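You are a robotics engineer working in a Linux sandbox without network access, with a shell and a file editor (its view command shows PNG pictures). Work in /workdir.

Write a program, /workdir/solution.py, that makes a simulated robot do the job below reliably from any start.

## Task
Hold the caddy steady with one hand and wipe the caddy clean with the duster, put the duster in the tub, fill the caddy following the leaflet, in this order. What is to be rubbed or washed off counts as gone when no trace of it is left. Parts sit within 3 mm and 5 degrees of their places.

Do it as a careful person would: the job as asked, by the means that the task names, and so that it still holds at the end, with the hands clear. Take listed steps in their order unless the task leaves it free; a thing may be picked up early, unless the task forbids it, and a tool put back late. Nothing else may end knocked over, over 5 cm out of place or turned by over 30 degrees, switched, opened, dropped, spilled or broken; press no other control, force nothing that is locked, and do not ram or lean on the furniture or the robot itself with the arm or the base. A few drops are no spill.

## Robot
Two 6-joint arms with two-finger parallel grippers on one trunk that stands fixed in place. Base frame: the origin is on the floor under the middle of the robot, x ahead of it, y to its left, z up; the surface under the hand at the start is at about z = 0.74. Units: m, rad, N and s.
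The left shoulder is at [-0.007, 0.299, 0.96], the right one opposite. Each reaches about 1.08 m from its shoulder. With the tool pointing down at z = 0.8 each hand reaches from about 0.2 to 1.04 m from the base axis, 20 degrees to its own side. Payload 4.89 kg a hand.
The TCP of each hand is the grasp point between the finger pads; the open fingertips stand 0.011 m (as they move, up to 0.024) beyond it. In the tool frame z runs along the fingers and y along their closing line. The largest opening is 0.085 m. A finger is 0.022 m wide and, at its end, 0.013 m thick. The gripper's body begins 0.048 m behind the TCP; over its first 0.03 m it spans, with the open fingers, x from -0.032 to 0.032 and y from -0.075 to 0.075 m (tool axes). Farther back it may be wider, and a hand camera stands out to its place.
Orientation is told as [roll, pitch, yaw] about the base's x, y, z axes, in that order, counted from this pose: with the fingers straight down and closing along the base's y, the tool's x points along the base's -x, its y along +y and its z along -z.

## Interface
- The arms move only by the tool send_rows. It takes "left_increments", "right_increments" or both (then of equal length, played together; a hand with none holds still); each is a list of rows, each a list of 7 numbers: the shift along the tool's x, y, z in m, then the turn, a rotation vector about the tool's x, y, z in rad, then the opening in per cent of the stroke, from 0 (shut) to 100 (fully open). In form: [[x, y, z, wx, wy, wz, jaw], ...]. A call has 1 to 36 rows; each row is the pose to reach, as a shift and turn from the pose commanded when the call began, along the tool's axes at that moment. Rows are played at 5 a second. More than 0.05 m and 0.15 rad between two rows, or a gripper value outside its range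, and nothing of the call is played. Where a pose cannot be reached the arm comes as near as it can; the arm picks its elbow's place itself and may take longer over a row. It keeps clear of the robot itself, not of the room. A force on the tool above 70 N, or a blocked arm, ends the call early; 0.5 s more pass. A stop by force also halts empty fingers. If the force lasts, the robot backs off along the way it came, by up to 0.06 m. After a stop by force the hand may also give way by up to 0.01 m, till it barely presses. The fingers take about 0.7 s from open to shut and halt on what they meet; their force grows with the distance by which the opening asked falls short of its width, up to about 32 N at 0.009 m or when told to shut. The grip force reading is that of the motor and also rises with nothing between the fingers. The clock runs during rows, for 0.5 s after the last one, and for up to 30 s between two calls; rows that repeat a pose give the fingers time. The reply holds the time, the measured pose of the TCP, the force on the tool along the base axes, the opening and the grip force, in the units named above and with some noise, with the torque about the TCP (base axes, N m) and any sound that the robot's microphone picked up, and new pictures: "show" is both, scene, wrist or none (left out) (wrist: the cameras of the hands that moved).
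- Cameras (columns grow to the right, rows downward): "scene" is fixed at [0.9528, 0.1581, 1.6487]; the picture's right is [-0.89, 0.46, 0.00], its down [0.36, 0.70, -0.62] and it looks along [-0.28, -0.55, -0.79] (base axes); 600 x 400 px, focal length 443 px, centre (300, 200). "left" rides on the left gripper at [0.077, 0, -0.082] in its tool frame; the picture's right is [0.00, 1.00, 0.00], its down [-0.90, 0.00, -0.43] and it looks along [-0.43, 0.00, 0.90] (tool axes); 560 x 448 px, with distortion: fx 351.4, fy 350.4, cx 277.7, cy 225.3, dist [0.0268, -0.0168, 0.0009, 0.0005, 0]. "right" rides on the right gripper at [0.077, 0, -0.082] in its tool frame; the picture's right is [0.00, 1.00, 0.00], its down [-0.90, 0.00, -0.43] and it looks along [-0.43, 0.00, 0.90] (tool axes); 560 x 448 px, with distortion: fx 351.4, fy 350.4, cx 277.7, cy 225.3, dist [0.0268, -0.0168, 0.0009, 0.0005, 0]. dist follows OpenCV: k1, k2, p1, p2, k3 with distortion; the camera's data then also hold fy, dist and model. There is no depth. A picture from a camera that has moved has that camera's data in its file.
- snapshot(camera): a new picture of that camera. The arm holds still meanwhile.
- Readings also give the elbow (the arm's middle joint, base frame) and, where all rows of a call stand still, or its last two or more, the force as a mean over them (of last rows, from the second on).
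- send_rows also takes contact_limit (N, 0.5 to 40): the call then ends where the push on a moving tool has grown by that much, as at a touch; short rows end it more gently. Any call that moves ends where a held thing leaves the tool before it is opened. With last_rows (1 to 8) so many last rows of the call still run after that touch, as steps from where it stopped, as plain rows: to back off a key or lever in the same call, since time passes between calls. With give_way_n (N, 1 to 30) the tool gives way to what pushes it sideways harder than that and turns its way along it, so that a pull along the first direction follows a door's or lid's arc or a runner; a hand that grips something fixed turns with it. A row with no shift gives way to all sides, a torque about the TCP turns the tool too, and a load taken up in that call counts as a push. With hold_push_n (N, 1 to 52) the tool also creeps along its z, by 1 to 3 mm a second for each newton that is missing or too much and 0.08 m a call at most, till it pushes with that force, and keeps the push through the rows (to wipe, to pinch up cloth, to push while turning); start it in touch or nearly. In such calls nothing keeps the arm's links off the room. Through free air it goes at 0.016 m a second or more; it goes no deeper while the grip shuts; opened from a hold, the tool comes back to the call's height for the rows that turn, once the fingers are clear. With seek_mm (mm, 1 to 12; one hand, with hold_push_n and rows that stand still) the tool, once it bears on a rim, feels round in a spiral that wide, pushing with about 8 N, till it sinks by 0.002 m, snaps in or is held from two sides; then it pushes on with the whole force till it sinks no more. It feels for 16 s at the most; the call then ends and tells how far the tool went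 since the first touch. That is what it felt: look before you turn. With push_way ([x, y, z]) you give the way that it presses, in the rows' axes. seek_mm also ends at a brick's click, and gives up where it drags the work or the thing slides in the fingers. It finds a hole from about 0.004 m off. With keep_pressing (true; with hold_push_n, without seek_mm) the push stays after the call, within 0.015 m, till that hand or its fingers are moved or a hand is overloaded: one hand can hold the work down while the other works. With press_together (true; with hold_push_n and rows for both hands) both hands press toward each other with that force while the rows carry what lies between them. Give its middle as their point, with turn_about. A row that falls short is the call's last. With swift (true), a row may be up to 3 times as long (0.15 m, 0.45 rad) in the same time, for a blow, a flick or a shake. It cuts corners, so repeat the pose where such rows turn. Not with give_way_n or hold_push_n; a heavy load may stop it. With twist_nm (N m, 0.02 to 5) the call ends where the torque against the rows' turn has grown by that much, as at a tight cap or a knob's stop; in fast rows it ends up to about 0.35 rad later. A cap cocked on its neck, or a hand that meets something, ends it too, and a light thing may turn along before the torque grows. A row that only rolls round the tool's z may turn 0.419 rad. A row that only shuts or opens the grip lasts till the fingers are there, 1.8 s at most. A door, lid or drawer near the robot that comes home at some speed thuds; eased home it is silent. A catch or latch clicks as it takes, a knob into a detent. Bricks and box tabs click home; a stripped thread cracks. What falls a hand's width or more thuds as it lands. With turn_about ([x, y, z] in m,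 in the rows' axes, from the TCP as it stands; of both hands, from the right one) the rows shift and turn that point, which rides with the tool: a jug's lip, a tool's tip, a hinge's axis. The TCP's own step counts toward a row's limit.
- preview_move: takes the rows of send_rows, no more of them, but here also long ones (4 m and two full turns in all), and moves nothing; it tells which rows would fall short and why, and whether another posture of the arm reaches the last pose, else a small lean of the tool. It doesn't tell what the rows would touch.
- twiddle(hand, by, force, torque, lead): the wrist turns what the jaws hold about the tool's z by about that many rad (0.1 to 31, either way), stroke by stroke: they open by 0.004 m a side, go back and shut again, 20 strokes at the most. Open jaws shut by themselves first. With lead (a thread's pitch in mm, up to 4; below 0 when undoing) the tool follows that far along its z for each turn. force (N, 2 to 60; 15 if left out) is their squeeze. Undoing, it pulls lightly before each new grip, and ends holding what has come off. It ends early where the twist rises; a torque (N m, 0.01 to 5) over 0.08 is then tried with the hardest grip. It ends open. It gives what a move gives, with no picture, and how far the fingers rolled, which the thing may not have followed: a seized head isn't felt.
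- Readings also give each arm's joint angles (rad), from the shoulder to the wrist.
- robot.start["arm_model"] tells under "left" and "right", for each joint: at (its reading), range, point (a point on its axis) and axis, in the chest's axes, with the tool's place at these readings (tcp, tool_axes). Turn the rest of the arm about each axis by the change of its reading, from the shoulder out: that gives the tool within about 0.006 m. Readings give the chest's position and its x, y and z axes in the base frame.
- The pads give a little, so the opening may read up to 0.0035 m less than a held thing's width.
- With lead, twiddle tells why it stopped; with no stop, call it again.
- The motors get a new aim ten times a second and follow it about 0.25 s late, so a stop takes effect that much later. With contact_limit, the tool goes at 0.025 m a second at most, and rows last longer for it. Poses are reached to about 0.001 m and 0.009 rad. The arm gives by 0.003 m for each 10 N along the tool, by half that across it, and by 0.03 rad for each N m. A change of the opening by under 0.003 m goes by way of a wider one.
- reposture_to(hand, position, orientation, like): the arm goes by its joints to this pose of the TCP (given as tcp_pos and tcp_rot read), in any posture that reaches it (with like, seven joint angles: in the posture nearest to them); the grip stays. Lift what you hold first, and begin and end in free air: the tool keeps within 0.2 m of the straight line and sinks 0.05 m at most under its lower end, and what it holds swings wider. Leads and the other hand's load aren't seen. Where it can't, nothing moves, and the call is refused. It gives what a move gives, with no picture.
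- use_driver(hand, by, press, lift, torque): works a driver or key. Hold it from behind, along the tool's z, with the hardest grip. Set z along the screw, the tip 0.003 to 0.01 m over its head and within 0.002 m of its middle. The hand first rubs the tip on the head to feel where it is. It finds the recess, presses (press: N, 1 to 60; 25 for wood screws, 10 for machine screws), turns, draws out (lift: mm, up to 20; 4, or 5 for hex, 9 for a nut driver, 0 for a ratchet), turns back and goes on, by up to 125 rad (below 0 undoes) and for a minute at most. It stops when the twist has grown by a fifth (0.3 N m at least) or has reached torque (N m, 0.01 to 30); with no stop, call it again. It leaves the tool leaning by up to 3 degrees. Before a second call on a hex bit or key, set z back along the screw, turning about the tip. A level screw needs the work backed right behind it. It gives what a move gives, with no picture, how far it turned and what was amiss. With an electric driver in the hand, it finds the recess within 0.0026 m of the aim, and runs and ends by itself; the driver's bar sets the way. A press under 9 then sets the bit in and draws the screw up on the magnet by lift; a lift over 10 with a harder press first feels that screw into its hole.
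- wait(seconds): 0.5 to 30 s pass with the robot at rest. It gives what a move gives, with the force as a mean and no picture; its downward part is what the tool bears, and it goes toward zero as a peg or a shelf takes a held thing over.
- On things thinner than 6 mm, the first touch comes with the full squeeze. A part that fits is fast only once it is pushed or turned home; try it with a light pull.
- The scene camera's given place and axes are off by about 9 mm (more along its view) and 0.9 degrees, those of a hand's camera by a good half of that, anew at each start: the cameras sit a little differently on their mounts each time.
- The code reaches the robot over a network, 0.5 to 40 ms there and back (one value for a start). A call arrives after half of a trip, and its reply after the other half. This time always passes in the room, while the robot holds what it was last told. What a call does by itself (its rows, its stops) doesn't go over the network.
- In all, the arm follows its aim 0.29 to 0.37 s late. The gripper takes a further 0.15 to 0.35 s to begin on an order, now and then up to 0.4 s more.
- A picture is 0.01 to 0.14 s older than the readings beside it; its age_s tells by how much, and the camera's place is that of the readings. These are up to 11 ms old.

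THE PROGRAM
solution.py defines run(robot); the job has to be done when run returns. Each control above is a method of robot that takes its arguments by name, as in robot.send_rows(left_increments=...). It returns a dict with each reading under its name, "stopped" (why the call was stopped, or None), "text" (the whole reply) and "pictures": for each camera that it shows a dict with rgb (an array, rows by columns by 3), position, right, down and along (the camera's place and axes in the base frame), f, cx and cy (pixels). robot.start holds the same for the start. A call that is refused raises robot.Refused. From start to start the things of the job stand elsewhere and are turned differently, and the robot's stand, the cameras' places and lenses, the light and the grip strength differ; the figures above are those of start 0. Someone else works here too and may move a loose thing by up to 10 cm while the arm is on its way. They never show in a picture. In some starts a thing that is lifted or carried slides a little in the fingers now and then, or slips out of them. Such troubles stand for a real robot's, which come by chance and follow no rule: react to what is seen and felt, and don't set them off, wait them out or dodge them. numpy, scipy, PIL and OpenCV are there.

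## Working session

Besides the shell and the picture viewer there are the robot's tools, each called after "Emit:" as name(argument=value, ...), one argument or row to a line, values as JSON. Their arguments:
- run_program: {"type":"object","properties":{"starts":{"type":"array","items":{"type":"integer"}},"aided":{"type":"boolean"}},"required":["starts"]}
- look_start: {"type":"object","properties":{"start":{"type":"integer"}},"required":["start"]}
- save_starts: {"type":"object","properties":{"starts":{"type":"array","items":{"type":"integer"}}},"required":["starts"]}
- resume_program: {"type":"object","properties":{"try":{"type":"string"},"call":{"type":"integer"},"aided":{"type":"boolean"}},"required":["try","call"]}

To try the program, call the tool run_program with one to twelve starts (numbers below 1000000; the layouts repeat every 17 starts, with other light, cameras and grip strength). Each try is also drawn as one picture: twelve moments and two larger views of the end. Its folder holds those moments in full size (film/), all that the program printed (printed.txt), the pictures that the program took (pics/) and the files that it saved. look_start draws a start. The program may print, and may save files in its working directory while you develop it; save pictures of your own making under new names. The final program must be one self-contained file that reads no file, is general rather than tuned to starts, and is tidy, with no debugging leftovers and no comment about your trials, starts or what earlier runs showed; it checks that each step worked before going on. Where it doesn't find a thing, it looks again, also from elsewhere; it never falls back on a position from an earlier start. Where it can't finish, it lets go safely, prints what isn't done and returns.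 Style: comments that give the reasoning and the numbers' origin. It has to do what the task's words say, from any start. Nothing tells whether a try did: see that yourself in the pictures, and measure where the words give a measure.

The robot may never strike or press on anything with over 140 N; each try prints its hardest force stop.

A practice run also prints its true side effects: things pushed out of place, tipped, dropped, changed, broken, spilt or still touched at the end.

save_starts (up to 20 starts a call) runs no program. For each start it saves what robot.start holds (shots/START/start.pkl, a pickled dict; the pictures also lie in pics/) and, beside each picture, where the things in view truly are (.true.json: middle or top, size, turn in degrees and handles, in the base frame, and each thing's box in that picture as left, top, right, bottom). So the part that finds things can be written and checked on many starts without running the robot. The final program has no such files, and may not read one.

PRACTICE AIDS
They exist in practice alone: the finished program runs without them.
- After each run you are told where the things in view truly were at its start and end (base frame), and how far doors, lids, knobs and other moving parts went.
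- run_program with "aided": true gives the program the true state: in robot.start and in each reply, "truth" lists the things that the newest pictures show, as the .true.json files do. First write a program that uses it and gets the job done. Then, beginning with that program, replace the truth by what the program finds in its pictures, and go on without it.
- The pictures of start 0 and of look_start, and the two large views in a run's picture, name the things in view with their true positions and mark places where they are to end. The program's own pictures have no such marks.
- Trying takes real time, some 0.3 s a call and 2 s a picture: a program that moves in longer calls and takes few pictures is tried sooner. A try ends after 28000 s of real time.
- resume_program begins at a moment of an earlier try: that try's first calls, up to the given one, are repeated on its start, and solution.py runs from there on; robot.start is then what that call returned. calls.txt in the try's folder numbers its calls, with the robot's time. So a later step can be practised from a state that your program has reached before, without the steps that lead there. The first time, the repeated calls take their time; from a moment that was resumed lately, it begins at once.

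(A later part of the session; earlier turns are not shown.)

```bash
cd /workdir && sed -n 1,330p p3_job.py
```

```text
# ------------------------------------------------------------------- looking

SURE = 0.6      # a fit's worth from which a close view counts as showing the thing
MOVED = 0.14    # a thing may be moved by 10 cm, and a first sighting be 4 cm off


class Part(Thing):
    """A thing that goes into the caddy, gripped across `axis` and `depth` below its top."""

    def __init__(self, name, shape, x, y, z=CADDY_FLOOR, yaw=0.0, axis=1, depth=0.016):
        super().__init__(name, shape)
        self.goal = upright(x, y, z, yaw)       # its place in the caddy's frame
        self.axis, self.depth, self.width = axis, depth, shape.size[axis]


class Room:
    """What is known of the things, and the ways to look for them."""

    def __init__(self, robot):
        self.robot, self.readings = robot, dict(robot.start)
        self.arms = [Arm(robot, name, self.readings) for name in ('left', 'right')]
        self.caddy, self.tub = Thing('caddy', CADDY), Thing('tub', TUB)
        self.duster = Thing('duster', DUSTER)
        # A divider is gripped by its edges: the arms are too short to come from its side.
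        self.dividers = [Part('divider', DIVIDER, POCKET_X, y, yaw=np.pi / 2)
                         for y in (-SLOT_Y, SLOT_Y)]
        self.pack = Part('tissue pack', PACK, REAR_X, 0, axis=0)
        # The lid is a 9 mm plate on a 6 mm plug, half of which is in when the fingers meet the rim.
        self.lid = Part('lid', LID, REAR_X, 0, RIM - 0.006, axis=0, depth=0.011)
        self.pots = [Part(colour + ' pot', Pot(colour), POCKET_X, y, depth=0.015)
                     for colour, y in (('purple', -POCKET_Y), ('orange', 0), ('green', POCKET_Y))]
        self.parts = [*self.dividers, self.pack, self.lid, *self.pots]

    def other(self, arm):
        return self.arms[arm is self.arms[0]]

    def nearest(self, point):
        """The arm nearest to a point, a free one if there is any."""
        return min(self.arms, key=lambda arm: (bool(arm.load), length(point - arm.shoulder)))

    def carrier(self):
        return next((arm for arm in self.arms if arm.load), None)

    def use(self, arm):
        """Clear the way for an arm."""
        if not self.other(arm).load:
            self.other(arm).park()
        return arm

    def bodies(self):
        held = {arm.load: arm.tool @ arm.hold for arm in self.arms if arm.load}
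        standing = {thing: thing.pose for thing in (self.caddy, self.tub, *self.parts)
                    if thing.pose is not None}
        return [(thing, frame, thing.shape.boxes) for thing, frame in {**standing, **held}.items()]

    def view(self, arm=None):
        """A new picture from an arm's camera, or else from the scene camera."""
        name = arm.name if arm else 'scene'
        self.readings.update(self.robot.snapshot(camera=name))
        hands = [(None, each.tool, hand_boxes(each.width)[:6 if each is arm else None])
                 for each in self.arms]
        return View(self.readings['pictures'][name], arm and arm.mount, self.bodies() + hands)

    def note(self, thing, frame, rough=False):
        """Record a thing's pose; what is in the caddy moves with it."""
        if rough:
            frame = upright(*frame[:2, 3], TABLE + thing.shape.foot, yaw_of(frame))
        if thing is self.caddy:
            for part in self.parts:
                if part.inside:
                    part.pose = frame @ inverse(thing.pose) @ part.pose
        thing.pose = frame

    def sightings(self, view, thing, middle, radius, least):
        """Fits of a thing in a view, without those that lie on another part."""
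        others = [part for part in self.parts if thing in self.parts and part is not thing
                  and part.pose is not None]
        return [fit for fit in detect(view, thing, middle, radius, 4 if thing in self.dividers else 2)
                if fit.worth >= least and fit.spread < 0.008
                and not any((np.abs(apply(inverse(part.pose), fit.pose[:3, 3]))
                             < part.shape.size / 2 + 0.012)[:2].all() for part in others)]

    def stayed(self, view, thing):
        """Refine a well-known pose from a view that may show only some of the thing, in any light."""
        fit = Fit([view], thing, thing.pose, (0.002, 0.002, 0, 0, 0, 0.02), reach=6, any_ground=True)
        stayed = not view.rough and fit.support >= 0.65 and apart(fit.pose, thing.pose) < 0.004
        if stayed:
            self.note(thing, fit.pose)
        return stayed

    def recognise(self, view, thing, middle=None):
        """Update a standing thing from a close view; tells whether the view shows it."""
        if thing.pose is not None:
            fit = measure(view, thing, thing.pose)
            clear = fit.worth >= SURE and fit.spread < 0.005
            if clear:
                self.note(thing, fit.pose, view.rough)
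            # Shadows can reverse the edges of the grey caddy, and dim those of a dark pot.
            if (thing is self.caddy or not clear) and fit.colour > 0.4 and self.stayed(view, thing):
                return True
            if clear:
                return True
        middle, radius = (thing.pose[:3, 3], MOVED) if middle is None else (middle, 0.28)
        for fit in self.sightings(view, thing, middle, radius, SURE)[:1]:
            self.note(thing, fit.pose, view.rough)
            return True
        return False

    def look(self, arm, point, distance=0.27, spin=0.0):
        try:
            self.use(arm).travel(arm.viewpoint(point, distance, spin), STROKE)
        except Setback:
            if self.readings['stopped']:    # falling short only gives another viewpoint
                raise
        return self.view(arm)

    def overviews(self, near):
        """Ever wider views, each with the middle and radius of the region to search."""
        if near is not None:
            for spin in (0.0, 1.2, -1.2):
                yield self.look(self.nearest(near), near, 0.40, spin), near, 0.28
        free = [arm for arm in self.arms if not arm.load]
        for arm in free:
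            arm.park()
        yield self.view(), np.array([0.7, 0.0, TABLE]), 0.8
        for arm in free:
            for azimuth in (-0.6, 0.0, 0.6):
                point = arm.shoulder * (1, 1, 0) + turn(UP * azimuth) @ (0.75, 0, TABLE)
                yield self.look(arm, point, 0.50), point, 0.45

    def confirm(self, thing, guess):
        """Look from close by where a thing is thought to be, and follow it if it lies aside."""
        before = thing.pose
        self.note(thing, guess, rough=guess is not before)
        for _ in range(3):
            guess, top = thing.pose, apply(thing.pose, UP * thing.shape.height)
            if not self.recognise(self.look(self.nearest(top), top), thing):
                break
            if apart(thing.pose, guess) < 0.04:
                return True
        thing.pose = before
        return False

    def locate(self, thing, near=None):
        """Measure a standing thing, looking for it as widely as it takes."""
        if thing.pose is not None:
            if self.confirm(thing, thing.pose):
                return
            near = thing.pose[:3, 3]
        for view, middle, radius in self.overviews(near):
            for fit in self.sightings(view, thing, middle, radius, 0.4)[:2]:
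                if self.confirm(thing, fit.pose):
                    return
        raise Setback(f'the {thing.name} was not found')

    def calibrate(self, arm):
        """Fit the camera's mount, and the caddy with it, to views from four sides."""
        views, seeds = [], []
        # Aiming beside the middle tells a roll of the camera from a turn of the caddy.
        for spin, lean, y in ((0, 0.25, 0.045), (1.5, -0.1, 0), (-1.5, -0.1, 0), (0, -0.35, -0.045)):
            top = apply(self.caddy.pose, (0, y, RIM))
            self.use(arm).travel(arm.viewpoint(top, 0.25, spin, lean), opening=STROKE)
            view = self.view(arm)
            # The mount may be 7 mm off, so each view first gets a pose of its own.
            for fit in self.sightings(view, self.caddy, top, MOVED, 0.5)[:1]:
                views.append(view)
                seeds.append(fit.pose)
        fit = len(views) >= 3 and Fit(views, self.caddy, self.caddy.pose, (0.02, 0.02, 0, 0, 0, 0.2),
                                      reach=4, mount_slack=(0.005,) * 3 + (0.01,) * 3, seeds=seeds)
        if not fit or fit.support < 0.45:
            raise Setback(f'the {arm.name} camera could not be calibrated')
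        arm.mount = fit.mount
        self.note(self.caddy, fit.pose)

    def survey(self):
        """Sight the large things with the scene camera, and calibrate the hands' cameras."""
        view = self.view()
        for thing in (self.caddy, self.tub, self.pack, self.lid):
            if thing.pose is None:
                for fit in self.sightings(view, thing, (0.7, 0.0), 0.8, 0.5)[:1]:
                    self.note(thing, fit.pose, rough=True)
        self.locate(self.caddy)
        first = self.nearest(self.caddy.pose[:3, 3])
        for arm in (first, self.other(first)):
            if arm.mount is None:
                self.calibrate(arm)

    def survey_parts(self):
        """Find the lid and the pots from over the pack, and the dividers from over the pots."""
        self.locate(self.pack)
        middle = self.pack.pose[:3, 3]
        for parts, distance in (([self.lid, *self.pots], 0.36), (self.dividers, 0.27)):
            view = self.look(self.nearest(middle), middle, distance)
            for part in [part for part in parts if not self.recognise(view, part, middle)]:
                self.locate(part, middle)
            middle = np.mean([apply(pot.pose, UP * 0.07) for pot in self.pots], axis=0)
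        # The right divider goes into the right slot, which the right arm can reach.
        self.dividers[0].pose, self.dividers[1].pose = sorted(
            (divider.pose for divider in self.dividers), key=lambda frame: bearing(frame[:3, 3]))

    def clearance(self, tool, width, but):
        """The least distance from the hand at a pose to the table and the other things."""
        points = apply(tool, lattice(hand_boxes(width), 4))
        gaps = [points[:, 2].min() - TABLE]
        for thing, frame, boxes in self.bodies():
            if thing is not but:
                local = apply(inverse(frame), points)[:, None]
                outside = np.maximum(np.maximum(boxes[:, 0] - local, local - boxes[:, 1]), 0)
                gaps.append(np.linalg.norm(outside, axis=2).min())
        return min(gaps)


# -------------------------------------------------------------------- wiping

def cloth_map(view, middle, radius, z):
    """A level grid of points 3 mm apart, and which of them show the duster.

    The trays are nearly as blue, but have only half the table's brightness.
    """
    grid = level_grid(middle, radius, z, 0.003)
    flat, seen = view.flatten(view.colour('blue') * (view.rgb.mean(2) > 0.55 * view.grey), grid)
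    cloth = ((flat > 0.5) & seen).astype(np.uint8)
    for operation in (cv2.MORPH_CLOSE, cv2.MORPH_OPEN):
        cloth = cv2.morphologyEx(cloth, operation, np.ones((3, 3), np.uint8))
    return grid, cloth


def cloth_middle(view, middle, radius):
    """The point of the table that lies deepest inside the duster's outline, if it shows."""
    grid, cloth = cloth_map(view, middle, radius, TABLE + 0.01)
    depth = 0.003 * cv2.distanceTransform(np.pad(cloth, 1), cv2.DIST_L2, 5)[1:-1, 1:-1]
    if depth.max() < 0.018:
        return None
    _, labels = cv2.connectedComponents((depth > 0.7 * depth.max()).astype(np.uint8))
    return grid[labels == labels.flat[depth.argmax()]].mean(0) - UP * 0.01


def specks(view, caddy):
    """Dark spots on the caddy's front wall, a row (y, z) each."""
    step = 0.0005
    y, z = np.meshgrid(np.arange(-0.104, 0.104, step), np.arange(0.003, RIM - 0.003, step))
    grid = apply(caddy.pose, np.dstack([np.full_like(y, FRONT_WALL), y, z]))
    flat = cv2.GaussianBlur(view.flatten(np.log(view.rgb.mean(2) + 8), grid)[0], (0, 0), 2.5)
    # The lesser curvature of the brightness: high at a spot, zero along a shadow's edge.
    yy, zz, yz = (cv2.Sobel(flat, cv2.CV_32F, *order) / 4 for order in ((2, 0), (0, 2), (1, 1)))
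    depth = 25 * ((yy + zz) / 2 - np.hypot((yy - zz) / 2, yz))
    logo = cv2.dilate(view.flatten(view.colour('green'), grid)[0], np.ones((17, 17))) > 0.5
    found = (depth == cv2.dilate(depth, np.ones((9, 9)))) & ~logo & (z > 0.008) & (z < RIM - 0.007)
    print('   specks', np.c_[1000 * y, ].shape and np.c_[1000 * y[found], 1000 * z[found], 1000 * depth[found]][np.argsort(-depth[found])[:22]].round().astype(int).tolist())
    found &= depth > 0.04
    return np.c_[y[found], z[found]]


class Wiping:
    """Wipes the caddy with one hand while the other holds it, and stows the duster."""
    OPENING = 0.06      # gathers a fold about 10 mm thick

    def __init__(self, room):
        self.room, self.caddy, self.duster = room, room.caddy, room.duster
        self.lay = None     # where the duster lay at first: a free spot of the table

    def find(self):
        """The duster's middle, as measured from straight above."""
        room, duster = self.room, self.duster
        if duster.pose is None:
            views = chain([(room.view(), (0.7, 0.0), 0.8)], room.overviews(self.caddy.pose[:3, 3]))
        else:
            views = room.overviews(duster.pose[:3, 3])
        for view, middle, radius in views:
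            point = cloth_middle(view, middle, radius)
            if point is not None:
                point = cloth_middle(room.look(room.nearest(point), point, 0.33), point, 0.2)
            if point is not None:
                duster.pose = pose(point)
                return point
        raise Setback('the duster was not found')

    def pinch(self, arm, point):
        """Press the open fingers onto the duster, gather a fold and lift it."""
        for _ in range(3):
            tool = arm.leaning(point, self.OPENING)
            if tool is None:
                raise Setback(f'the {arm.name} hand cannot reach the duster')
            self.room.use(arm).travel(shifted(tool, UP * 0.14), self.OPENING)
            aimed, point = point, cloth_middle(self.room.view(arm), point, 0.2)
            if point is None:
                raise Setback('the duster is not where it was')
            if length(point - aimed) < 0.035:
                break
            self.duster.pose = pose(point)
        arm.move(shifted(tool, UP * 0.06))
        arm.feel(shifted(tool, -UP * 0.003), 3, 0.004)
        arm.press([arm.aim] * 4, 5, -UP)
        arm.press([arm.aim] * 8, 5, -UP, opening=0)
        arm.load, arm.hold, arm.least = self.duster, pose(UP * fingertip(0)), 0.0015
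        arm.move(arm.aloft(arm.aim), step=0.02)

    def put_down(self, arm, tool):
        """Lower the duster till the tool is at a pose, slowly, so that it piles up there."""
        arm.travel(arm.aloft(tool))
        arm.move(arm.within_reach(shifted(tool, UP * 0.08)), step=0.02)
        arm.feel(tool, 5, 0.005)
        self.duster.pose = pose((*apply(arm.tool, arm.hold[:3, 3])[:2], TABLE))
        arm.release(0.05, 0.07)

    def inspect(self, arm):
        """The specks on the front wall, seen from 0.2 m and 40 degrees above."""
        for _ in range(3):
            middle = apply(self.caddy.pose, (FRONT_WALL, 0, RIM / 2))
            axes = attitude(yaw_of(self.caddy.pose) - 0.2 * arm.side, 0.42)
            self.room.use(arm).travel(
                arm.aloft(pose(middle - axes @ (CAMERA + 0.21 * SIGHT), axes)), STROKE)
            view, before = self.room.view(arm), self.caddy.pose
            if not self.room.recognise(view, self.caddy):
                self.room.locate(self.caddy)
            elif apart(self.caddy.pose, before) < 0.015:
                return specks(view, self.caddy)
        raise Setback("the caddy's wall could not be seen")

    def hold(self, arm):
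        """Grip the middle wall between two slots, leaning away from the wiping hand."""
        def grip():
            for y, lean in product((0, POCKET_Y * arm.side), (0.45, 0.55, 0.65, 0.75)):
                point = (MIDDLE_WALL, y - arm.side * 0.012 * np.tan(lean), RIM - 0.027)
                tool = self.caddy.pose @ tips_at(point, attitude(-arm.side * np.pi / 2, lean), 0.005)
                if arm.reaches(tool) and arm.reaches(tool @ pose((0, 0, -0.085))):
                    return tool
            raise Setback(f'the {arm.name} hand cannot reach the caddy')
```

```bash
cd /workdir && sed -n 330,660p p3_job.py
```

```text
            raise Setback(f'the {arm.name} hand cannot reach the caddy')

        planned = grip()
        arm.travel(planned @ pose((0, 0, -0.085)), 0.03)
        if not self.room.recognise(self.room.view(arm), self.caddy) or apart(grip(), planned) > 0.015:
            raise Setback('the caddy is not where it was')
        arm.move(grip() @ pose((0, 0, -0.045)))
        touched = arm.feel(grip(), 5, 0.005)
        if not touched:
            arm.grip(0)
        if touched or not 0.0015 < arm.width < 0.008:      # the wall is 5 mm thick
            self.let_go(arm)
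            raise Setback("the fingers missed the caddy's wall")

    def let_go(self, arm):
        arm.grip(0.03)
        arm.move(arm.aim @ pose((0, 0, -0.06)), step=0.015)

    def rub(self, arm, spots):
        """Wipe to and fro over the spots with 4 N, in lanes from the top down and up again."""
        spots = np.vstack([spots, (-0.05, 0.03), (0.05, 0.06)])
        ends = np.clip((spots[:, 0].min() - 0.02, spots[:, 0].max() + 0.02), -0.1, 0.1)
        # The cloth is squeezed down the wall, so it also wipes 3 cm under the fingertips.
        lanes = np.linspace(spots[:, 1].max(), max(0.028, spots[:, 1].min()), 3)
        frame, axes = self.caddy.pose, attitude(0.0, 0.8)

        def tool(x, y, z):
            return frame @ tips_at(np.array([x, y, z]), axes, 0)

        y, far = ends[::-arm.side]
        arm.travel(tool(FRONT_WALL - 0.07, y, lanes[0] + 0.03))
        # The gathered cloth flattens to about 2 cm.
        arm.move(tool(FRONT_WALL - 0.028, y, lanes[0]), step=0.01)
        arm.press([arm.aim] * 6, 4, frame[:3, 0])
        for z in (*lanes, *lanes[::-1]):
            x = apply(inverse(frame) @ arm.aim, UP * fingertip(0))[0]
            arm.press([tool(x, y, z), tool(x, far, z)], 4, frame[:3, 0], step=0.015)
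            y, far = far, y
        arm.move(tool(FRONT_WALL - 0.07, y, lanes[0] + 0.03), step=0.02)

    def wipe(self):
        room, wiper = self.room, self.room.carrier()
        if not wiper:
            room.locate(room.tub)
            point = self.find()
            self.lay = point if self.lay is None else self.lay
            # The hand on the duster's side of the caddy wipes, so that the arms do not cross.
            wiper = room.arms[int(apply(inverse(self.caddy.pose), self.lay)[1] < 0)]
        holder = room.other(wiper)
        spots = self.inspect(holder)
        if not wiper.load:
            self.pinch(wiper, point)
        for _ in range(4):
            self.hold(holder)
            try:
                self.rub(wiper, spots)
            finally:
                wiper.travel(wiper.aloft(wiper.leaning(self.lay, 0)))
                self.let_go(holder)
            spots = self.inspect(holder)
            if not len(spots):
                return
        raise Setback(f'{len(spots)} specks are left on the caddy')

    def over_tub(self, arm):
        """The fingertips 1 cm under the tub's rim, with the duster's fold along the tub."""
        tub = self.room.tub.pose
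        return arm.leaning(apply(tub, UP * (TUB.height - 0.01)), 0, yaw_of(tub))

    def stowed(self):
        """Whether the duster lies in the tub with no more than 3 square cm over the rim."""
        room, tub = self.room, self.room.tub
        top = apply(tub.pose, UP * TUB.height)
        view = room.look(room.nearest(top), top, 0.30)
        room.recognise(view, tub)
        grid, cloth = cloth_map(view, tub.pose[:3, 3], 0.2, top[2])
        points = np.abs(apply(inverse(tub.pose), grid[cloth > 0]))
        inside = (points[:, :2] < TUB.size[:2] / 2 + 0.002).all(1)
        print('   stowed', inside.sum() * 0.09, (~inside).sum() * 0.09)
        return inside.sum() * 0.003 ** 2 > 0.004 and (~inside).sum() * 0.003 ** 2 < 0.0003

    def stow(self):
        room, arm = self.room, self.room.carrier()
        if arm and self.over_tub(arm) is None:      # leave it for the other hand
            self.put_down(arm, arm.leaning(self.lay + UP * 0.035, 0))
        if not room.carrier():
            room.locate(room.tub)
            arm = room.nearest(room.tub.pose[:3, 3])
            self.pinch(arm, self.find())
        for _ in range(3):
            tool, before = self.over_tub(arm), room.tub.pose
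            if tool is None:
                raise Setback(f'the {arm.name} hand cannot reach the tub')
            room.use(arm).travel(arm.aloft(shifted(tool, UP * 0.18)))
            room.recognise(room.view(arm), room.tub)
            if apart(room.tub.pose, before) < 0.01:
                break
        self.put_down(arm, tool)
        if not self.stowed():
            raise Setback('the duster is not wholly in the tub')


# ------------------------------------------------------------------- filling

class Filling:
    """Takes the parts and puts them into the caddy."""
    SPARE = 0.014   # the fingers come down this much wider than the part

    def __init__(self, room):
        self.room, self.caddy = room, room.caddy

    def plan(self, part):
        """The arm, the tool's pose in the part's frame, and which way round the part goes in.

        The hand leans about the fingers' closing line, as little as the arm's reach allows.
        """
        options = []
        for arm, yaw, flip, spin, depth, lean in product(
                self.room.arms, np.radians(range(-90, 90, 30) if part.shape.is_round else [0]),
                (0, np.pi), (0, np.pi), {part.depth, min(part.depth, 0.012)},
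                np.radians(range(-44, 45, 2))):
            grip = tips_at(UP * (part.shape.height - depth),
                           attitude((1 - part.axis) * np.pi / 2, lean, spin), part.width)
            start = part.pose @ upright(0, 0, 0, yaw) @ grip
            if not arm.reaches(shifted(start, UP * 0.02), 0.002):
                continue
            end = shifted(self.caddy.pose @ part.goal @ upright(0, 0, 0, flip) @ grip,
                          UP * (RIM + 0.015 - part.goal[2, 3]))
            # On its way up the part may be drawn in by 2 cm without meeting its neighbours.
            lifted = shifted(start, UP * (ALOFT - part.pose[2, 3]))
            if arm.reaches(end, 0.005) and arm.posture(lifted)[0] < arm.STRETCH + 0.015:
                spins = arm.posture(start)[1], arm.posture(end)[1]
                turned = length(turn_of(inverse(start) @ end)) > 2.2 or yaw != 0
                cost = (abs(lean) + 0.05 * (abs(spins[1] - spins[0]) + abs(spins[0]))
                        + 0.5 * turned + 0.3 * (depth < part.depth))
                options.append((cost, arm, yaw, grip, flip))
        for least in (0.004, 0.001):
            for _, arm, yaw, grip, flip in sorted(options, key=lambda option: option[0]):
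                start = part.pose @ upright(0, 0, 0, yaw) @ grip
                if all(self.room.clearance(start @ pose((0, 0, -back)), part.width + self.SPARE,
                                           part) >= least for back in (0, 0.02, 0.04)):
                    return arm, upright(0, 0, 0, yaw) @ grip, upright(0, 0, 0, flip - yaw)
        raise Setback(f'no hand can take the {part.name} where it stands')

    def take(self, part):
        """Grip a part and lift it; returns the arm and the part's goal in the caddy's frame."""
        room = self.room
        arm, grip, flip = self.plan(part)
        planned = part.pose
        room.use(arm).travel(planned @ grip @ pose((0, 0, -0.055)), part.width + self.SPARE)
        if not room.recognise(room.view(arm), part) or apart(part.pose, planned) > 0.015:
            raise Setback(f'the {part.name} is not where it was')
        if part.shape.is_round:
            part.pose = pose(part.pose[:3, 3], planned[:3, :3])
        tool = part.pose @ grip
        arm.move(tool @ pose((0, 0, -0.035)))
        touched = arm.feel(tool, 5, 0.004)
        if not touched:
            arm.grip(0)
        if touched or not -0.005 < arm.width - part.width < 0.002:     # the pads give 3.5 mm
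            arm.release(part.width + self.SPARE, 0.04)
            raise Setback(f'the fingers missed the {part.name}')
        # The fingers have centred the part between them and turned it square to their pads.
        offset = (inverse(arm.tool) @ part.pose - inverse(grip))[:3, 3]
        arm.load, arm.hold = part, shifted(inverse(grip), offset * (1, 0, 1))
        arm.least, part.inside = part.width - 0.012, False
        arm.move(shifted(arm.aim, UP * 0.02), step=0.007)
        return arm, part.goal @ flip

    def sight(self, arm):
        """Measure the part in the hand; tells whether the caddy shows under it as expected."""
        part, view, pads = arm.load, self.room.view(arm), pose(UP * 0.012)

        def fit(x, z, swing):
            # Between the pads the part can slide and swing, but hardly turn any other way.
            slide = pads @ pose((x, 0, z), turn((0, swing, 0))) @ inverse(pads)
            return Fit([view], part, arm.tool @ slide @ arm.hold,
                       (0.005, 0.001, 0.005, 0, 0.08, 0.01), arm.tool @ pads, any_ground=True)

        best = fit(0, 0, 0)
        if best.support < 0.75:
            slides = product((-0.007, 0, 0.007), (0, 0.006, 0.012), np.arange(-3, 4) * 0.12)
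            best = max([best, *starmap(fit, slides)], key=lambda each: each.support)
        if best.support < SURE:
            raise Setback(f'the {part.name} does not show in the hand')
        arm.hold = inverse(arm.tool) @ best.pose
        view.bodies = self.room.bodies() + view.bodies[-2:]
        return self.room.stayed(view, self.caddy)

    def seek_caddy(self, arm):
        """Look past the load, from either side, for a caddy that does not show under it."""
        start = arm.aloft(arm.aim)
        for side in (0.11, -0.11):
            arm.travel(arm.within_reach(shifted(start @ pose((0, side, 0)), UP * 0.07)))
            if self.room.recognise(self.room.view(arm), self.caddy):
                return
        raise Setback('the caddy is not where it was')

    def insert(self, arm, goal):
        part = arm.load
        entry = RIM - goal[2, 3]    # at this height its underside is level with the rim

        def tool(height, offset=(0, 0)):
            return self.caddy.pose @ shifted(goal, (*offset, height)) @ inverse(arm.hold)

        def height():
            return (inverse(self.caddy.pose) @ arm.tool @ arm.hold)[2, 3] - goal[2, 3]

        arm.travel(arm.aloft(tool(entry)))
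        if not self.sight(arm):
            self.seek_caddy(arm)
        arm.travel(arm.aloft(tool(entry)))
        if arm.feel(tool(entry + 0.012), 4, 0.005):
            raise Setback(f'something is in the way of the {part.name}')
        arm.move(arm.aim, arm.aim)
        self.sight(arm)
        # The fingers are outside the walls, so they must stay over the rim.
        tips = apply(tool(0), lattice(hand_boxes(arm.width)[:2], 2))[:, 2].min()
        lowest = max(0.0, TABLE + RIM + 0.001 - tips)
        first = max(entry - 0.009, lowest)
        # A divider has 1 mm of play to either side; if a part lands on the rim, try beside it.
        for offset in 0.001 * np.array([(0, 0), (1, 0), (-1, 0), (0, 1), (0, -1), (2, 0), (-2, 0)]):
            arm.move(*[tool(entry + 0.003, offset)] * 2, step=0.005)
            arm.true_up(tool(entry + 0.003, offset))
            if not arm.feel(tool(first, offset), 3, 0.002) or height() < entry - 0.0045:
                break
        else:
            raise Setback(f'the {part.name} does not go in')
        if first > lowest:
            arm.feel(tool(lowest + 0.001), 8, 0.004)
        if part is self.room.pack or part.shape.is_round:   # nothing guides these
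            arm.true_up(tool(lowest))
        part.inside, part.pose = True, self.caddy.pose @ goal
        arm.release(part.width + 0.007, 0.03)

    def put_back(self, arm):
        """Set the held part down where it was taken."""
        part = arm.load
        tool = part.pose @ inverse(arm.hold)
        arm.travel(arm.aloft(tool))
        arm.feel(tool, 5, 0.005)
        arm.release(part.width + self.SPARE, 0.03)

    def examine(self, part):
        """Measure a part in the caddy; tells whether it is within 2 mm and 3 degrees of its place."""
        room, top = self.room, apply(part.pose, UP * part.shape.height)
        slotted = part in room.dividers
        view = room.look(room.nearest(top), top, 0.2, 1.4 * slotted)
        if not room.recognise(view, self.caddy):
            room.locate(self.caddy)
            raise Setback('the caddy was moved')
        goal = self.caddy.pose @ part.goal
        if slotted:     # it can only stick too high in its slots, which shows from the side
            slack, shifts = (0, 0, 0.005, 0, 0, 0), np.outer((0, 8, 16), UP)
        else:
            slack = (0.004, 0.004, 0, 0, 0, 0.03)
            shifts = np.array([(0, 0, 0), (3, 0, 0), (-3, 0, 0), (0, 4, 0), (0, -4, 0)])
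        fit = max((Fit([view], part, shifted(goal, 0.001 * shift), slack, any_ground=True)
                   for shift in shifts), key=lambda each: each.worth)
        error = inverse(goal) @ fit.pose
        print('   check', part.name, (1000 * (inverse(self.caddy.pose) @ fit.pose - part.goal)[:3, 3]).round(1),
              np.degrees(yaw_of(error)).round(1), round(fit.support, 2), round(fit.share, 2), round(fit.colour, 2), round(1000 * fit.spread, 2))
        if fit.worth < SURE:
            return True
        part.pose = fit.pose
        return length(error[:2, 3]) < 0.002 and error[2, 3] < 0.005 and abs(yaw_of(error)) < 0.05

    def nudge(self, part):
        """Press the shut fingertips on a part's top and draw it into its place."""
        goal = self.caddy.pose @ part.goal
        top = apply(part.pose, UP * part.shape.height)
        arm = self.room.use(self.room.nearest(top))
        tool = arm.leaning(top, 0, yaw_of(goal))
        arm.travel(shifted(tool, UP * 0.02), 0)
        arm.feel(shifted(tool, -UP * 0.006), 3)
        arm.press([arm.aim] * 4, 4, -UP)
        arm.press([shifted(arm.aim, (goal - part.pose)[:3, 3] * (1, 1, 0))] * 4, 4, -UP, step=0.001)
        arm.move(shifted(arm.aim, UP * 0.03), step=0.01)
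        part.pose = goal

    def fill(self, part):
        room = self.room
        if room.carrier():
            self.put_back(room.carrier())
            room.locate(self.caddy)
        if not part.inside:
            room.locate(part)
            if part.shape.is_round:     # the pots stand in a row, and keep their turn to it
                part.pose = upright(*part.pose[:3, 3], self.row)
            if part is room.dividers[0]:
                self.row = yaw_of(part.pose)
            self.insert(*self.take(part))
        for _ in range(3):
            if self.examine(part):
                return
            if part.shape.is_round:
                self.insert(*self.take(part))
            else:
                self.nudge(part)
        raise Setback(f'the {part.name} does not sit in its place')


# ------------------------------------------------------------------- the job

def attempt(step):
    for _ in range(4):
        try:
            step()
            return True
        except Setback as setback:
            print('Setback:', setback)
    return False


def run(robot):
    room = Room(robot)
    wiping, filling = Wiping(room), Filling(room)
    steps = [('find the caddy', room.survey), ('wipe the caddy', wiping.wipe),
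             ('put the duster in the tub', wiping.stow), ('find the parts', room.survey_parts),
             *[(f'put in the {part.name}', partial(filling.fill, part)) for part in room.parts]]
    if globals().get('SKIP'): del steps[1:3]
    while steps and attempt(steps[0][1]):
        del steps[0]
    if steps:
        print('Not done:', ', '.join(name for name, _ in steps))
    for arm in room.arms:
        arm.park()
```

```bash
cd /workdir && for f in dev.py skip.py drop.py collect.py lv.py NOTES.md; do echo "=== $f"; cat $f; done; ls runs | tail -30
```

```text
=== dev.py


# ---- development wrapper (not in the final program)
import time, pickle, traceback, sys
_T0 = time.time(); _N = [0]; _ROOM = []; _LOG = []
_F = open('log.txt', 'w'); _print = print
def print(*a, **k):
    _print(*a, file=_F, flush=True)
    if str(a[0]).startswith(('Setback', 'Not done')): _print(*a)
def _p(*a):
    t = _ROOM[0].readings['t'] if _ROOM else 0
    print(f'[{t:6.1f} {time.time()-_T0:4.0f}s c{_C[0]}]', *a, flush=True)
_C = [0]
def _fmt(P):
    r = np.degrees(Rotation.from_matrix(P[:3, :3]).as_euler('xyz'))
    return '(%.1f %.1f %.1f | %.1f %.1f %.1f)' % (*(1000 * P[:3, 3]), *r)
_ri = Room.__init__
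def _init(self, robot):
    _ri(self, robot); _ROOM[:] = [self]
Room.__init__ = _init
_vi = View.__init__
def _vinit(self, picture, mount=None, bodies=()):
    _vi(self, picture, mount, bodies); _N[0] += 1; self.n = _N[0]
    _LOG.append(dict(n=self.n, pic={**picture, 'rgb': cv2.imencode('.png', np.asarray(picture['rgb']))[1]}, mount=mount,
                     bodies=[(o.name if o else None, f, b) for o, f, b in bodies], fits=[],
                     read={k: v for k, v in _ROOM[0].readings.items() if k not in ('pictures', 'arm_model', 'text')}))
    self.log = _LOG[-1]
    held = [a for a in _ROOM[0].arms if a.load]
    if held and 'truth' in _ROOM[0].readings:
        a = held[0]; c = apply(a.tool @ a.hold, UP * a.load.shape.height / 2)
        near = [t for t in _ROOM[0].readings['truth'] if 'centre' in t and t['name'] != 'caddy' and length(np.array(t['centre']) - c) < 0.035]
        for t in near: _p('  truth', t['name'], 'off', (1000 * (np.array(t['centre']) - c)).round(), 'yaw', t.get('yaw'), 'tilt', t.get('tilt'))
View.__init__ = _vinit
_fi = Fit.__init__
def _finit(self, views, thing, guess, slack, *a, **k):
    _fi(self, views, thing, guess, slack, *a, **k)
    who = sys._getframe(1).f_code.co_name
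    if who == 'measure': who = sys._getframe(2).f_code.co_name
    views[-1].log['fits'].append((thing.name, who, guess, self.pose, self.worth))
    first = who == 'fit' and sum(f[1] == 'fit' for f in views[-1].log['fits']) == 1
    if who not in ('detect', 'fit') or first:
        _p(f'  fit v{views[-1].n} {who} {thing.name}', _fmt(self.pose), 'd', _fmt(inverse(guess) @ self.pose),
           'sup %.2f sh %.2f col %.2f w %.2f sp %.2f' % (self.support, self.share, self.colour, self.worth, 1000 * self.spread),
           *([_fmt(self.mount)] if len(views) > 1 else []))
Fit.__init__ = _finit
class _Robot:
    def __init__(self, robot): self._r = robot; self.start = robot.start; self.Refused = robot.Refused
    def __getattr__(self, name):
        f = getattr(self._r, name)
        def call(**k):
            r = f(**k); _C[0] += 1
            odd = [a[:40] for a in r if a not in self.start and 'mean' not in a and 'allow' not in a and a not in ('truth', 'taken') and 'stopped' not in a]
            if r.get('stopped') or odd: _p('  reply', name, str(r.get('stopped'))[:110], odd)
            return r
        return call
def _trace(cls, name, after=None):
    f = getattr(cls, name)
    def g(self, *a, **k):
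        if not after: _p(name, *[getattr(x, 'name', '') for x in a])
        r = f(self, *a, **k)
        if after: after(self, r, *a, **k)
        return r
    setattr(cls, name, g)
for _c, _ns in ((Room, 'locate calibrate confirm survey survey_parts'), (Filling, 'take insert seek_caddy nudge put_back'), (Wiping, 'find pinch put_down inspect hold rub stow wipe')):
    for _n in _ns.split():
        if hasattr(_c, _n): _trace(_c, _n)
_trace(Room, 'sightings', lambda s, r, v, th, *a: _p(f'  sight v{v.n}', th.name, *['%s %.2f' % (_fmt(f.pose), f.worth) for f in r]))
_trace(Filling, 'plan', lambda s, r, part: _p('  plan', r[0].name, 'grip', _fmt(r[1] @ pose(axes=DOWN)), 'flip', _fmt(r[2])))
_trace(Filling, 'sight', lambda s, r, arm: _p('  hold', _fmt(arm.hold), r))
def _err(arm, target, point): return (1000 * (apply(arm.tool, point) - apply(target, point))).round(1)
_trace(Arm, 'feel', lambda s, r, target, *a, **k: _p('  feel', r, 'err', _err(s, target, s.hold[:3, 3] if s.load else np.zeros(3)), 'F', s.readings[s.name + '_wrist_force']))
_trace(Arm, 'grip', lambda s, r, o: _p('  grip', o, s.width, s.readings[s.name + '_gripper_force']))
_trace(Arm, 'press', lambda s, r, *a, **k: _p('  press', _fmt(inverse(_ROOM[0].caddy.pose) @ s.tool @ pose(UP * 0.024, DOWN)), 'w', s.width, 'F', s.readings['left_wrist_force'], s.readings['right_wrist_force']))
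_run = run
def run(robot):
    try: _run(_Robot(robot))
    except Exception: traceback.print_exc(file=_F); _print(traceback.format_exc()[-400:])
    _p('end')
    r = robot.snapshot(camera='scene')
    if 'truth' in r:
        tr = r['truth'] + robot.snapshot(camera='left')['truth']; room = _ROOM[0]
        c = [t for t in tr if t['name'] == 'caddy']
        if c:
            C = upright(*c[0]['centre'][:2], TABLE, np.radians(c[0]['yaw'] + 90)); out = []
            for part in room.parts:
                g = apply(part.goal, UP * part.shape.height / 2)
                key = {'divider': 'divider', 'tissue pack': 'pack', 'lid': 'lid', 'purple pot': 'tooth', 'orange pot': 'stirrer', 'green pot': 'sugar'}[part.name]
                e = [apply(inverse(C), t['centre']) - g for t in tr if key in t['name'] and 'centre' in t]
                if e: out.append('%s %.1f %.1f %.0f' % (key, *(1000 * min(e, key=length))))
            print('truth errors', '; '.join(out))
    pickle.dump(_LOG, open('log.pkl', 'wb'))
=== skip.py
SKIP = True
=== drop.py

# ---- development only: let go of parts on purpose, to practise on fallen ones
import zlib
_RNG = []
DROPS = {}
_ar = Arm.run
def _droprun(self, poses, opening=None, step=0.04, twist=0.135, **options):
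    if not _RNG: _RNG.append(np.random.default_rng(zlib.crc32(np.asarray(self.robot.start['pictures']['scene']['rgb']).tobytes()) + SEED))
    rng, part = _RNG[0], self.load
    if part and sys._getframe(2).f_code.co_name == 'travel' and len(poses) > 9 and id(part) not in DROPS:
        DROPS[id(part)] = rng.random() < CHANCE.get(part.name.split()[-1], 0)
        if DROPS[id(part)]:
            rows = subdivide([self.aim, *poses], step, twist)
            k = int(rng.integers(1, len(rows) - 2)); _p('DROP', part.name, k, len(rows))
            head = rows[:max(1, k - 2)]; _ar(self, head[:-3] or head[:1], step=0.045) if len(head) > 4 else None
            rest = rows[max(0, len(head) - 3) if len(head) > 4 else 0:k + 3]
            moves = [inverse(self.aim) @ r for r in rest]
            jaws = [0] * (len(rest) - 4) + [min(100, 100 * (self.width + 0.014) / STROKE)] * 4
            self.robot.send_rows(**{self.name + '_increments': [[*m[:3, 3].tolist(), *turn_of(m).tolist(), j] for m, j in zip(moves, jaws[-len(rest):])]})
            self.aim = rest[-1]
            return _ar(self, [self.aim], opening=0)
    return _ar(self, poses, opening, step, twist, **options)
Arm.run = _droprun
=== collect.py
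SEED = 0; CHANCE = dict(divider=0.55, pack=0.6, lid=0.6, pot=0.5)
_ff = Filling.fill
def _fill(self, part):
    try: _ff(self, part)
    except Setback as e:
        if 'slipped' not in str(e): raise
        room = self.room; arm = [a for a in room.arms if a.name in str(e)][0]
        near = np.array([*apply(arm.tool, UP * 0.02)[:2], TABLE + 0.03]); part.pose = None
        room.robot.wait(seconds=3)
        key = {'divider': 'divider', 'tissue pack': 'pack', 'lid': 'lid', 'purple pot': 'tooth', 'orange pot': 'stirrer', 'green pot': 'sugar'}[part.name]
        for spin in (0, 1.5, -1.5):
            v = room.look(room.nearest(near), near, 0.30, spin)
            v.log['fallen'] = (part.name, near)
            _p('FALLEN', v.n, part.name, near.round(3), [{k: t[k] for k in t if k in ('centre', 'yaw', 'tilt')} for t in room.readings['truth'] if key in t['name'] and 'tray' not in t['name']])
Filling.fill = _fill
_att = attempt
def attempt(step): _att(step); return True
=== lv.py
"""lv.py RUN views [cols scale]: draw logged views with their fits"""
import sys,pickle,glob
exec(open('/workdir/p1_vision.py').read()+open('/workdir/p2_arm.py').read())
from mont import mont
SH={'caddy':CADDY,'tub':TUB,'divider':DIVIDER,'tissue pack':PACK,'lid':LID,**{c+' pot':Pot(c) for c in('purple','orange','green')}}
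TH={k:Thing(k,v) for k,v in SH.items()}
def load(run):
    run,_,st=str(run).partition(':')
    return {e['n']:e for e in pickle.load(open(glob.glob(f'runs/{int(run):03d}_start{st or "*"}')[0]+'/log.pkl','rb'))}
def mk(e):
    return View({**e['pic'],'rgb':cv2.imdecode(e['pic']['rgb'],1)},e['mount'],[(TH.get(o),f,b) for o,f,b in e['bodies']])
def draw(v,fits,up=1):
    im=np.clip(v.rgb*150/v.grey,0,255).astype(np.uint8)[:,:,::-1].copy()
    if up!=1: im=cv2.resize(im,None,fx=up,fy=up,interpolation=cv2.INTER_CUBIC)
    for name,P,col in fits:
        if name not in TH: continue
        ed=TH[name].shape.edges((inverse(P)@v.camera)[:3,3]); pts=apply(P,ed[:,:3]); ok=v.shows(pts,TH[name])
        for p,o in zip((v.project(pts)+0.5)*up-0.5,ok):
            cv2.circle(im,tuple(int(x) for x in (p*16).round()),16,col if o else (90,90,90),-1,cv2.LINE_AA,4)
    return im
def crop(v,name,P,up=4,pad=12,marks=True):
    im=draw(v,[(name,P,(0,255,0))] if marks else [],up)
    px=v.project(apply(P,lattice(TH[name].shape.boxes,2)))
    a=np.maximum(px.min(0)-pad,0).astype(int)*up; b=(px.max(0)+pad).astype(int)*up
    return im[a[1]:b[1],a[0]:b[0]]
if __name__=='__main__':
    L=load(sys.argv[1]); ims=[]
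    cols=int(sys.argv[3]) if len(sys.argv)>3 else 3; sc=float(sys.argv[4]) if len(sys.argv)>4 else 1
    for n in eval(sys.argv[2]):
        e=L[n]; best={}
        for name,who,g,P,w in e['fits']:
            k=(name,who=='detect',tuple((P[:2,3]/0.03).round()) if name=='divider' else 0)
            if w>=best.get(k,(0.2,))[0]: best[k]=(w,P)
        fits=[(k[0],P,(0,255,0) if w>=0.7 else (0,0,255)) for k,(w,P) in best.items() if not k[1] or (k[0],False,k[2]) not in best]
        im=draw(mk(e),fits if len(sys.argv)<6 else [],max(1,sc)); cv2.putText(im,str(n),(3,16),0,0.6,(0,255,255),2); ims.append(im)
    mont(ims,cols,'my/a.png',min(1,sc))
=== NOTES.md
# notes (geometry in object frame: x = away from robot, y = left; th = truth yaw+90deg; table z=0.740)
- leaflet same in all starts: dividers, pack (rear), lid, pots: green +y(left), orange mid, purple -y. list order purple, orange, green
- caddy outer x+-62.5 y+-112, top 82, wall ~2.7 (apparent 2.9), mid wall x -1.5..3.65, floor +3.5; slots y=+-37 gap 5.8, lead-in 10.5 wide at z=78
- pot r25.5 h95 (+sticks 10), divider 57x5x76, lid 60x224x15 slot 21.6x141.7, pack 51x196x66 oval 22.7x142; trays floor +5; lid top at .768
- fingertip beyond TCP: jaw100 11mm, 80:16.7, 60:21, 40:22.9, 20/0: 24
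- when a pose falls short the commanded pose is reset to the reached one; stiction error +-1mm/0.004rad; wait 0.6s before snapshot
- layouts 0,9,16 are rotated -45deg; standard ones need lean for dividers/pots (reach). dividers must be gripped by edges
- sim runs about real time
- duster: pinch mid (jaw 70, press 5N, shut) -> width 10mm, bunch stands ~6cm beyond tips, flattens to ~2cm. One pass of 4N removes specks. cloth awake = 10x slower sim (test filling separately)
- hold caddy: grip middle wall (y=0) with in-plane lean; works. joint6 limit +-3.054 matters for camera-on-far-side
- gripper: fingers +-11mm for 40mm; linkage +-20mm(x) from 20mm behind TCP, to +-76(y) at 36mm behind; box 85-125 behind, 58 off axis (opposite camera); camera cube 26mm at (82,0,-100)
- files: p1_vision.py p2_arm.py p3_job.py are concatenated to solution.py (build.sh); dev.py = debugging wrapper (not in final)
011_start7
011_start9
012_start1
012_start16
013_start1
013_start16
014_start1
014_start10
014_start11
014_start12
014_start13
014_start14
014_start2
014_start3
014_start5
014_start7
014_start8
014_start9
015_start0
015_start10
015_start12
015_start14
015_start15
015_start16
015_start2
015_start3
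015_start4
015_start5
015_start6
015_start7
```

```bash
cd /workdir && ls runs/015_start3 runs/015_start3/film | head -50; grep -n -E "DROP|FALLEN|Setback|reply|caddy|take|insert" runs/015_start3/log.txt | cut -c1-220 | sed -n 20,110p
```

```text
runs/015_start3:
calls.txt
film
film.png
log.pkl
log.txt
pics
printed.txt
solution.py

runs/015_start3/film:
00_0s.png
01_25s.png
02_51s.png
03_79s.png
04_107s.png
05_137s.png
06_177s.png
07_226s.png
08_287s.png
09_359s.png
10_449s.png
11_515s.png
54:[ 105.9  168s c44]   fit v17 stayed caddy (747.7 259.9 740.0 | 0.0 0.0 -2.2) d (0.2 0.1 0.0 | 0.0 0.0 -0.1) sup 0.89 sh 0.56 col 1.00 w 0.89 sp 0.10
59:[ 129.0  194s c55]   fit v18 recognise caddy (747.9 259.3 740.0 | 0.0 0.0 -1.7) d (0.2 -0.6 0.0 | 0.0 0.0 0.5) sup 0.84 sh 0.96 col 1.00 w 0.84 sp 0.07
60:[ 129.0  194s c55]   fit v18 stayed caddy (747.9 259.2 740.0 | 0.0 0.0 -1.7) d (0.0 -0.1 0.0 | 0.0 0.0 -0.0) sup 0.91 sh 0.96 col 1.00 w 0.91 sp 0.06
68:[ 134.0  200s c57] take divider
73:[ 144.3  211s c63] insert left 
74:[ 144.3  211s c63] DROP divider 8 22
75:[ 158.2  226s c69] FALLEN 21 divider [0.835 0.159 0.77 ] [{'centre': [0.856, 0.144, 0.742], 'yaw': -101.0, 'tilt': 90}, {'centre': [0.716, 0.224, 0.782], 'yaw': -2.0, 'tilt': 0}]
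76:[ 162.6  231s c71] FALLEN 22 divider [0.835 0.159 0.77 ] [{'centre': [0.856, 0.144, 0.742], 'yaw': -101.0, 'tilt': 90}, {'centre': [0.716, 0.224, 0.782], 'yaw': -2.0, 'tilt': 0}]
77:[ 170.3  238s c74] FALLEN 23 divider [0.835 0.159 0.77 ] [{'centre': [0.856, 0.144, 0.742], 'yaw': -101.0, 'tilt': 90}, {'centre': [0.716, 0.224, 0.782], 'yaw': -2.0, 'tilt': 0}]
81:[ 182.3  251s c78] take tissue pack
86:[ 201.8  273s c86] insert left 
87:[ 201.8  273s c86] DROP tissue pack 9 16
88:[ 216.4  288s c92] FALLEN 26 tissue pack [0.78  0.228 0.77 ] [{'centre': [0.779, 0.075, 0.821], 'yaw': -89.0, 'tilt': 28}]
89:[ 220.8  293s c94] FALLEN 27 tissue pack [0.78  0.228 0.77 ] [{'centre': [0.779, 0.075, 0.821], 'yaw': -89.0, 'tilt': 28}]
90:[ 228.5  302s c97] FALLEN 28 tissue pack [0.78  0.228 0.77 ] [{'centre': [0.779, 0.075, 0.821], 'yaw': -89.0, 'tilt': 28}]
94:[ 239.7  313s c101] take lid
99:[ 258.3  333s c109] insert left 
102:[ 262.4  349s c111]   fit v31 stayed caddy (747.9 259.2 740.0 | 0.0 0.0 -1.7) d (-0.0 -0.0 0.0 | 0.0 0.0 -0.0) sup 0.00 sh 0.16 col 0.90 w 0.00 sp 2.00
104:[ 262.4  349s c111] seek_caddy left
106:[ 265.2  354s c113]   fit v32 recognise caddy (753.7 262.7 740.0 | 0.0 0.0 0.3) d (5.7 3.6 0.0 | 0.0 0.0 2.0) sup 0.18 sh 0.28 col 0.99 w 0.18 sp 0.57
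107:[ 265.2  354s c113]   fit v32 stayed caddy (747.4 260.4 740.0 | 0.0 0.0 -3.1) d (-0.5 1.1 0.0 | 0.0 0.0 -1.5) sup 0.13 sh 0.34 col 0.99 w 0.13 sp 0.52
108:[ 265.2  354s c113]   sight v32 caddy
110:[ 268.8  361s c115]   fit v33 recognise caddy (745.4 259.3 740.0 | 0.0 0.0 -2.9) d (-2.5 0.1 0.0 | 0.0 0.0 -1.3) sup 0.00 sh 0.39 col 0.82 w 0.00 sp 10.00
111:[ 268.8  361s c115]   fit v33 stayed caddy (747.2 259.4 740.0 | 0.0 0.0 -1.3) d (-0.7 0.1 0.0 | 0.0 0.0 0.4) sup 0.14 sh 0.40 col 0.79 w 0.14 sp 0.45
112:[ 268.8  361s c115]   sight v33 caddy
113:Setback: the caddy is not where it was
117:[ 281.7  377s c120] locate caddy
118:[ 281.7  377s c120] confirm caddy 
119:[ 287.7  385s c123]   fit v34 recognise caddy (746.6 257.9 740.0 | 0.0 0.0 -3.7) d (-1.3 -1.3 0.0 | 0.0 0.0 -2.1) sup 0.15 sh 0.98 col 0.89 w 0.15 sp 0.20
120:[ 287.7  385s c123]   fit v34 stayed caddy (747.3 259.2 740.0 | 0.0 0.0 -2.7) d (-0.6 -0.1 0.0 | 0.0 0.0 -1.0) sup 0.18 sh 0.99 col 0.88 w 0.18 sp 0.18
121:[ 287.7  385s c123]   sight v34 caddy
122:[ 290.1  390s c125]   sight v35 caddy (764.9 426.3 740.0 | 0.0 0.0 9.4) 0.75
123:[ 290.1  390s c125] confirm caddy 
124:[ 293.0  394s c127]   fit v36 recognise caddy (765.4 426.6 740.0 | 0.0 0.0 9.4) d (0.6 0.3 0.0 | 0.0 0.0 0.1) sup 1.00 sh 0.99 col 1.00 w 1.00 sp 0.07
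125:[ 293.0  395s c127]   fit v36 stayed caddy (765.4 426.6 740.0 | 0.0 0.0 9.4) d (-0.0 0.0 0.0 | 0.0 0.0 -0.0) sup 1.00 sh 0.99 col 1.00 w 1.00 sp 0.07
129:[ 302.1  406s c130] take lid
134:[ 321.1  428s c138] insert left 
137:[ 327.2  439s c141]   fit v39 stayed caddy (765.2 426.1 740.0 | 0.0 0.0 9.5) d (-0.3 -0.5 0.0 | 0.0 0.0 0.1) sup 0.92 sh 0.15 col 1.00 w 0.56 sp 0.40
142:[ 332.1  448s c145]   fit v40 stayed caddy (765.4 426.1 740.0 | 0.0 0.0 9.3) d (0.2 -0.0 0.0 | 0.0 0.0 -0.3) sup 0.88 sh 0.06 col 1.00 w 0.22 sp 2.00
146:[ 342.3  461s c151]   fit v41 recognise caddy (765.4 426.0 740.0 | 0.0 0.0 9.5) d (0.1 -0.1 0.0 | 0.0 0.0 0.2) sup 1.00 sh 0.50 col 1.00 w 1.00 sp 0.08
147:[ 342.3  461s c151]   fit v41 stayed caddy (765.4 426.0 740.0 | 0.0 0.0 9.5) d (0.0 0.0 0.0 | 0.0 0.0 0.0) sup 1.00 sh 0.50 col 1.00 w 1.00 sp 0.08
157:[ 352.5  473s c154] take purple pot
159:Setback: the right arm was stopped: out of reach
164:[ 364.5  486s c157] take purple pot
170:[ 384.8  509s c165] insert left 
171:[ 384.8  510s c165] DROP purple pot 17 20
172:[ 387.9  519s c167]   reply send_rows None ['heard']
173:[ 398.9  528s c171] FALLEN 45 purple pot [0.748 0.348 0.77 ] [{'centre': [0.747, 0.347, 0.796], 'yaw': -59.0, 'tilt': 0}]
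174:[ 403.3  534s c173] FALLEN 46 purple pot [0.748 0.348 0.77 ] [{'centre': [0.747, 0.347, 0.796], 'yaw': -59.0, 'tilt': 0}]
175:[ 410.9  542s c176] FALLEN 47 purple pot [0.748 0.348 0.77 ] [{'centre': [0.747, 0.347, 0.796], 'yaw': -59.0, 'tilt': 0}]
179:[ 415.6  549s c178] take orange pot
184:[ 426.5  564s c184] insert left 
187:[ 431.0  572s c186]   fit v50 stayed caddy (764.6 426.2 740.0 | 0.0 0.0 9.3) d (-0.8 0.3 0.0 | 0.0 0.0 -0.2) sup 0.99 sh 0.46 col 0.97 w 0.99 sp 0.10
192:[ 436.0  580s c190]   fit v51 stayed caddy (764.8 426.4 740.0 | 0.0 0.0 9.3) d (0.2 0.1 0.0 | 0.0 0.0 -0.0) sup 0.95 sh 0.46 col 0.99 w 0.95 sp 0.09
197:[ 452.6  601s c201]   fit v52 recognise caddy (765.0 426.2 740.0 | 0.0 0.0 9.2) d (0.2 -0.2 0.0 | 0.0 0.0 -0.0) sup 0.96 sh 0.46 col 0.99 w 0.96 sp 0.09
198:[ 452.6  601s c201]   fit v52 stayed caddy (765.0 426.2 740.0 | 0.0 0.0 9.2) d (-0.0 -0.0 0.0 | 0.0 0.0 0.0) sup 0.96 sh 0.46 col 0.99 w 0.96 sp 0.09
208:[ 462.2  611s c204] take green pot
215:[ 483.0  636s c212] insert left 
216:[ 483.0  636s c212] DROP green pot 7 27
217:[ 484.1  641s c214]   reply send_rows None ['heard']
218:[ 495.7  652s c218] FALLEN 55 green pot [0.822 0.094 0.77 ] [{'centre': [0.74, 0.009, 0.771], 'yaw': 116.0, 'tilt': 90}]
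219:[ 500.1  658s c220] FALLEN 56 green pot [0.822 0.094 0.77 ] [{'centre': [0.74, 0.009, 0.771], 'yaw': 116.0, 'tilt': 90}]
220:[ 507.9  667s c223] FALLEN 57 green pot [0.822 0.094 0.77 ] [{'centre': [0.74, 0.009, 0.771], 'yaw': 116.0, 'tilt': 90}]
```

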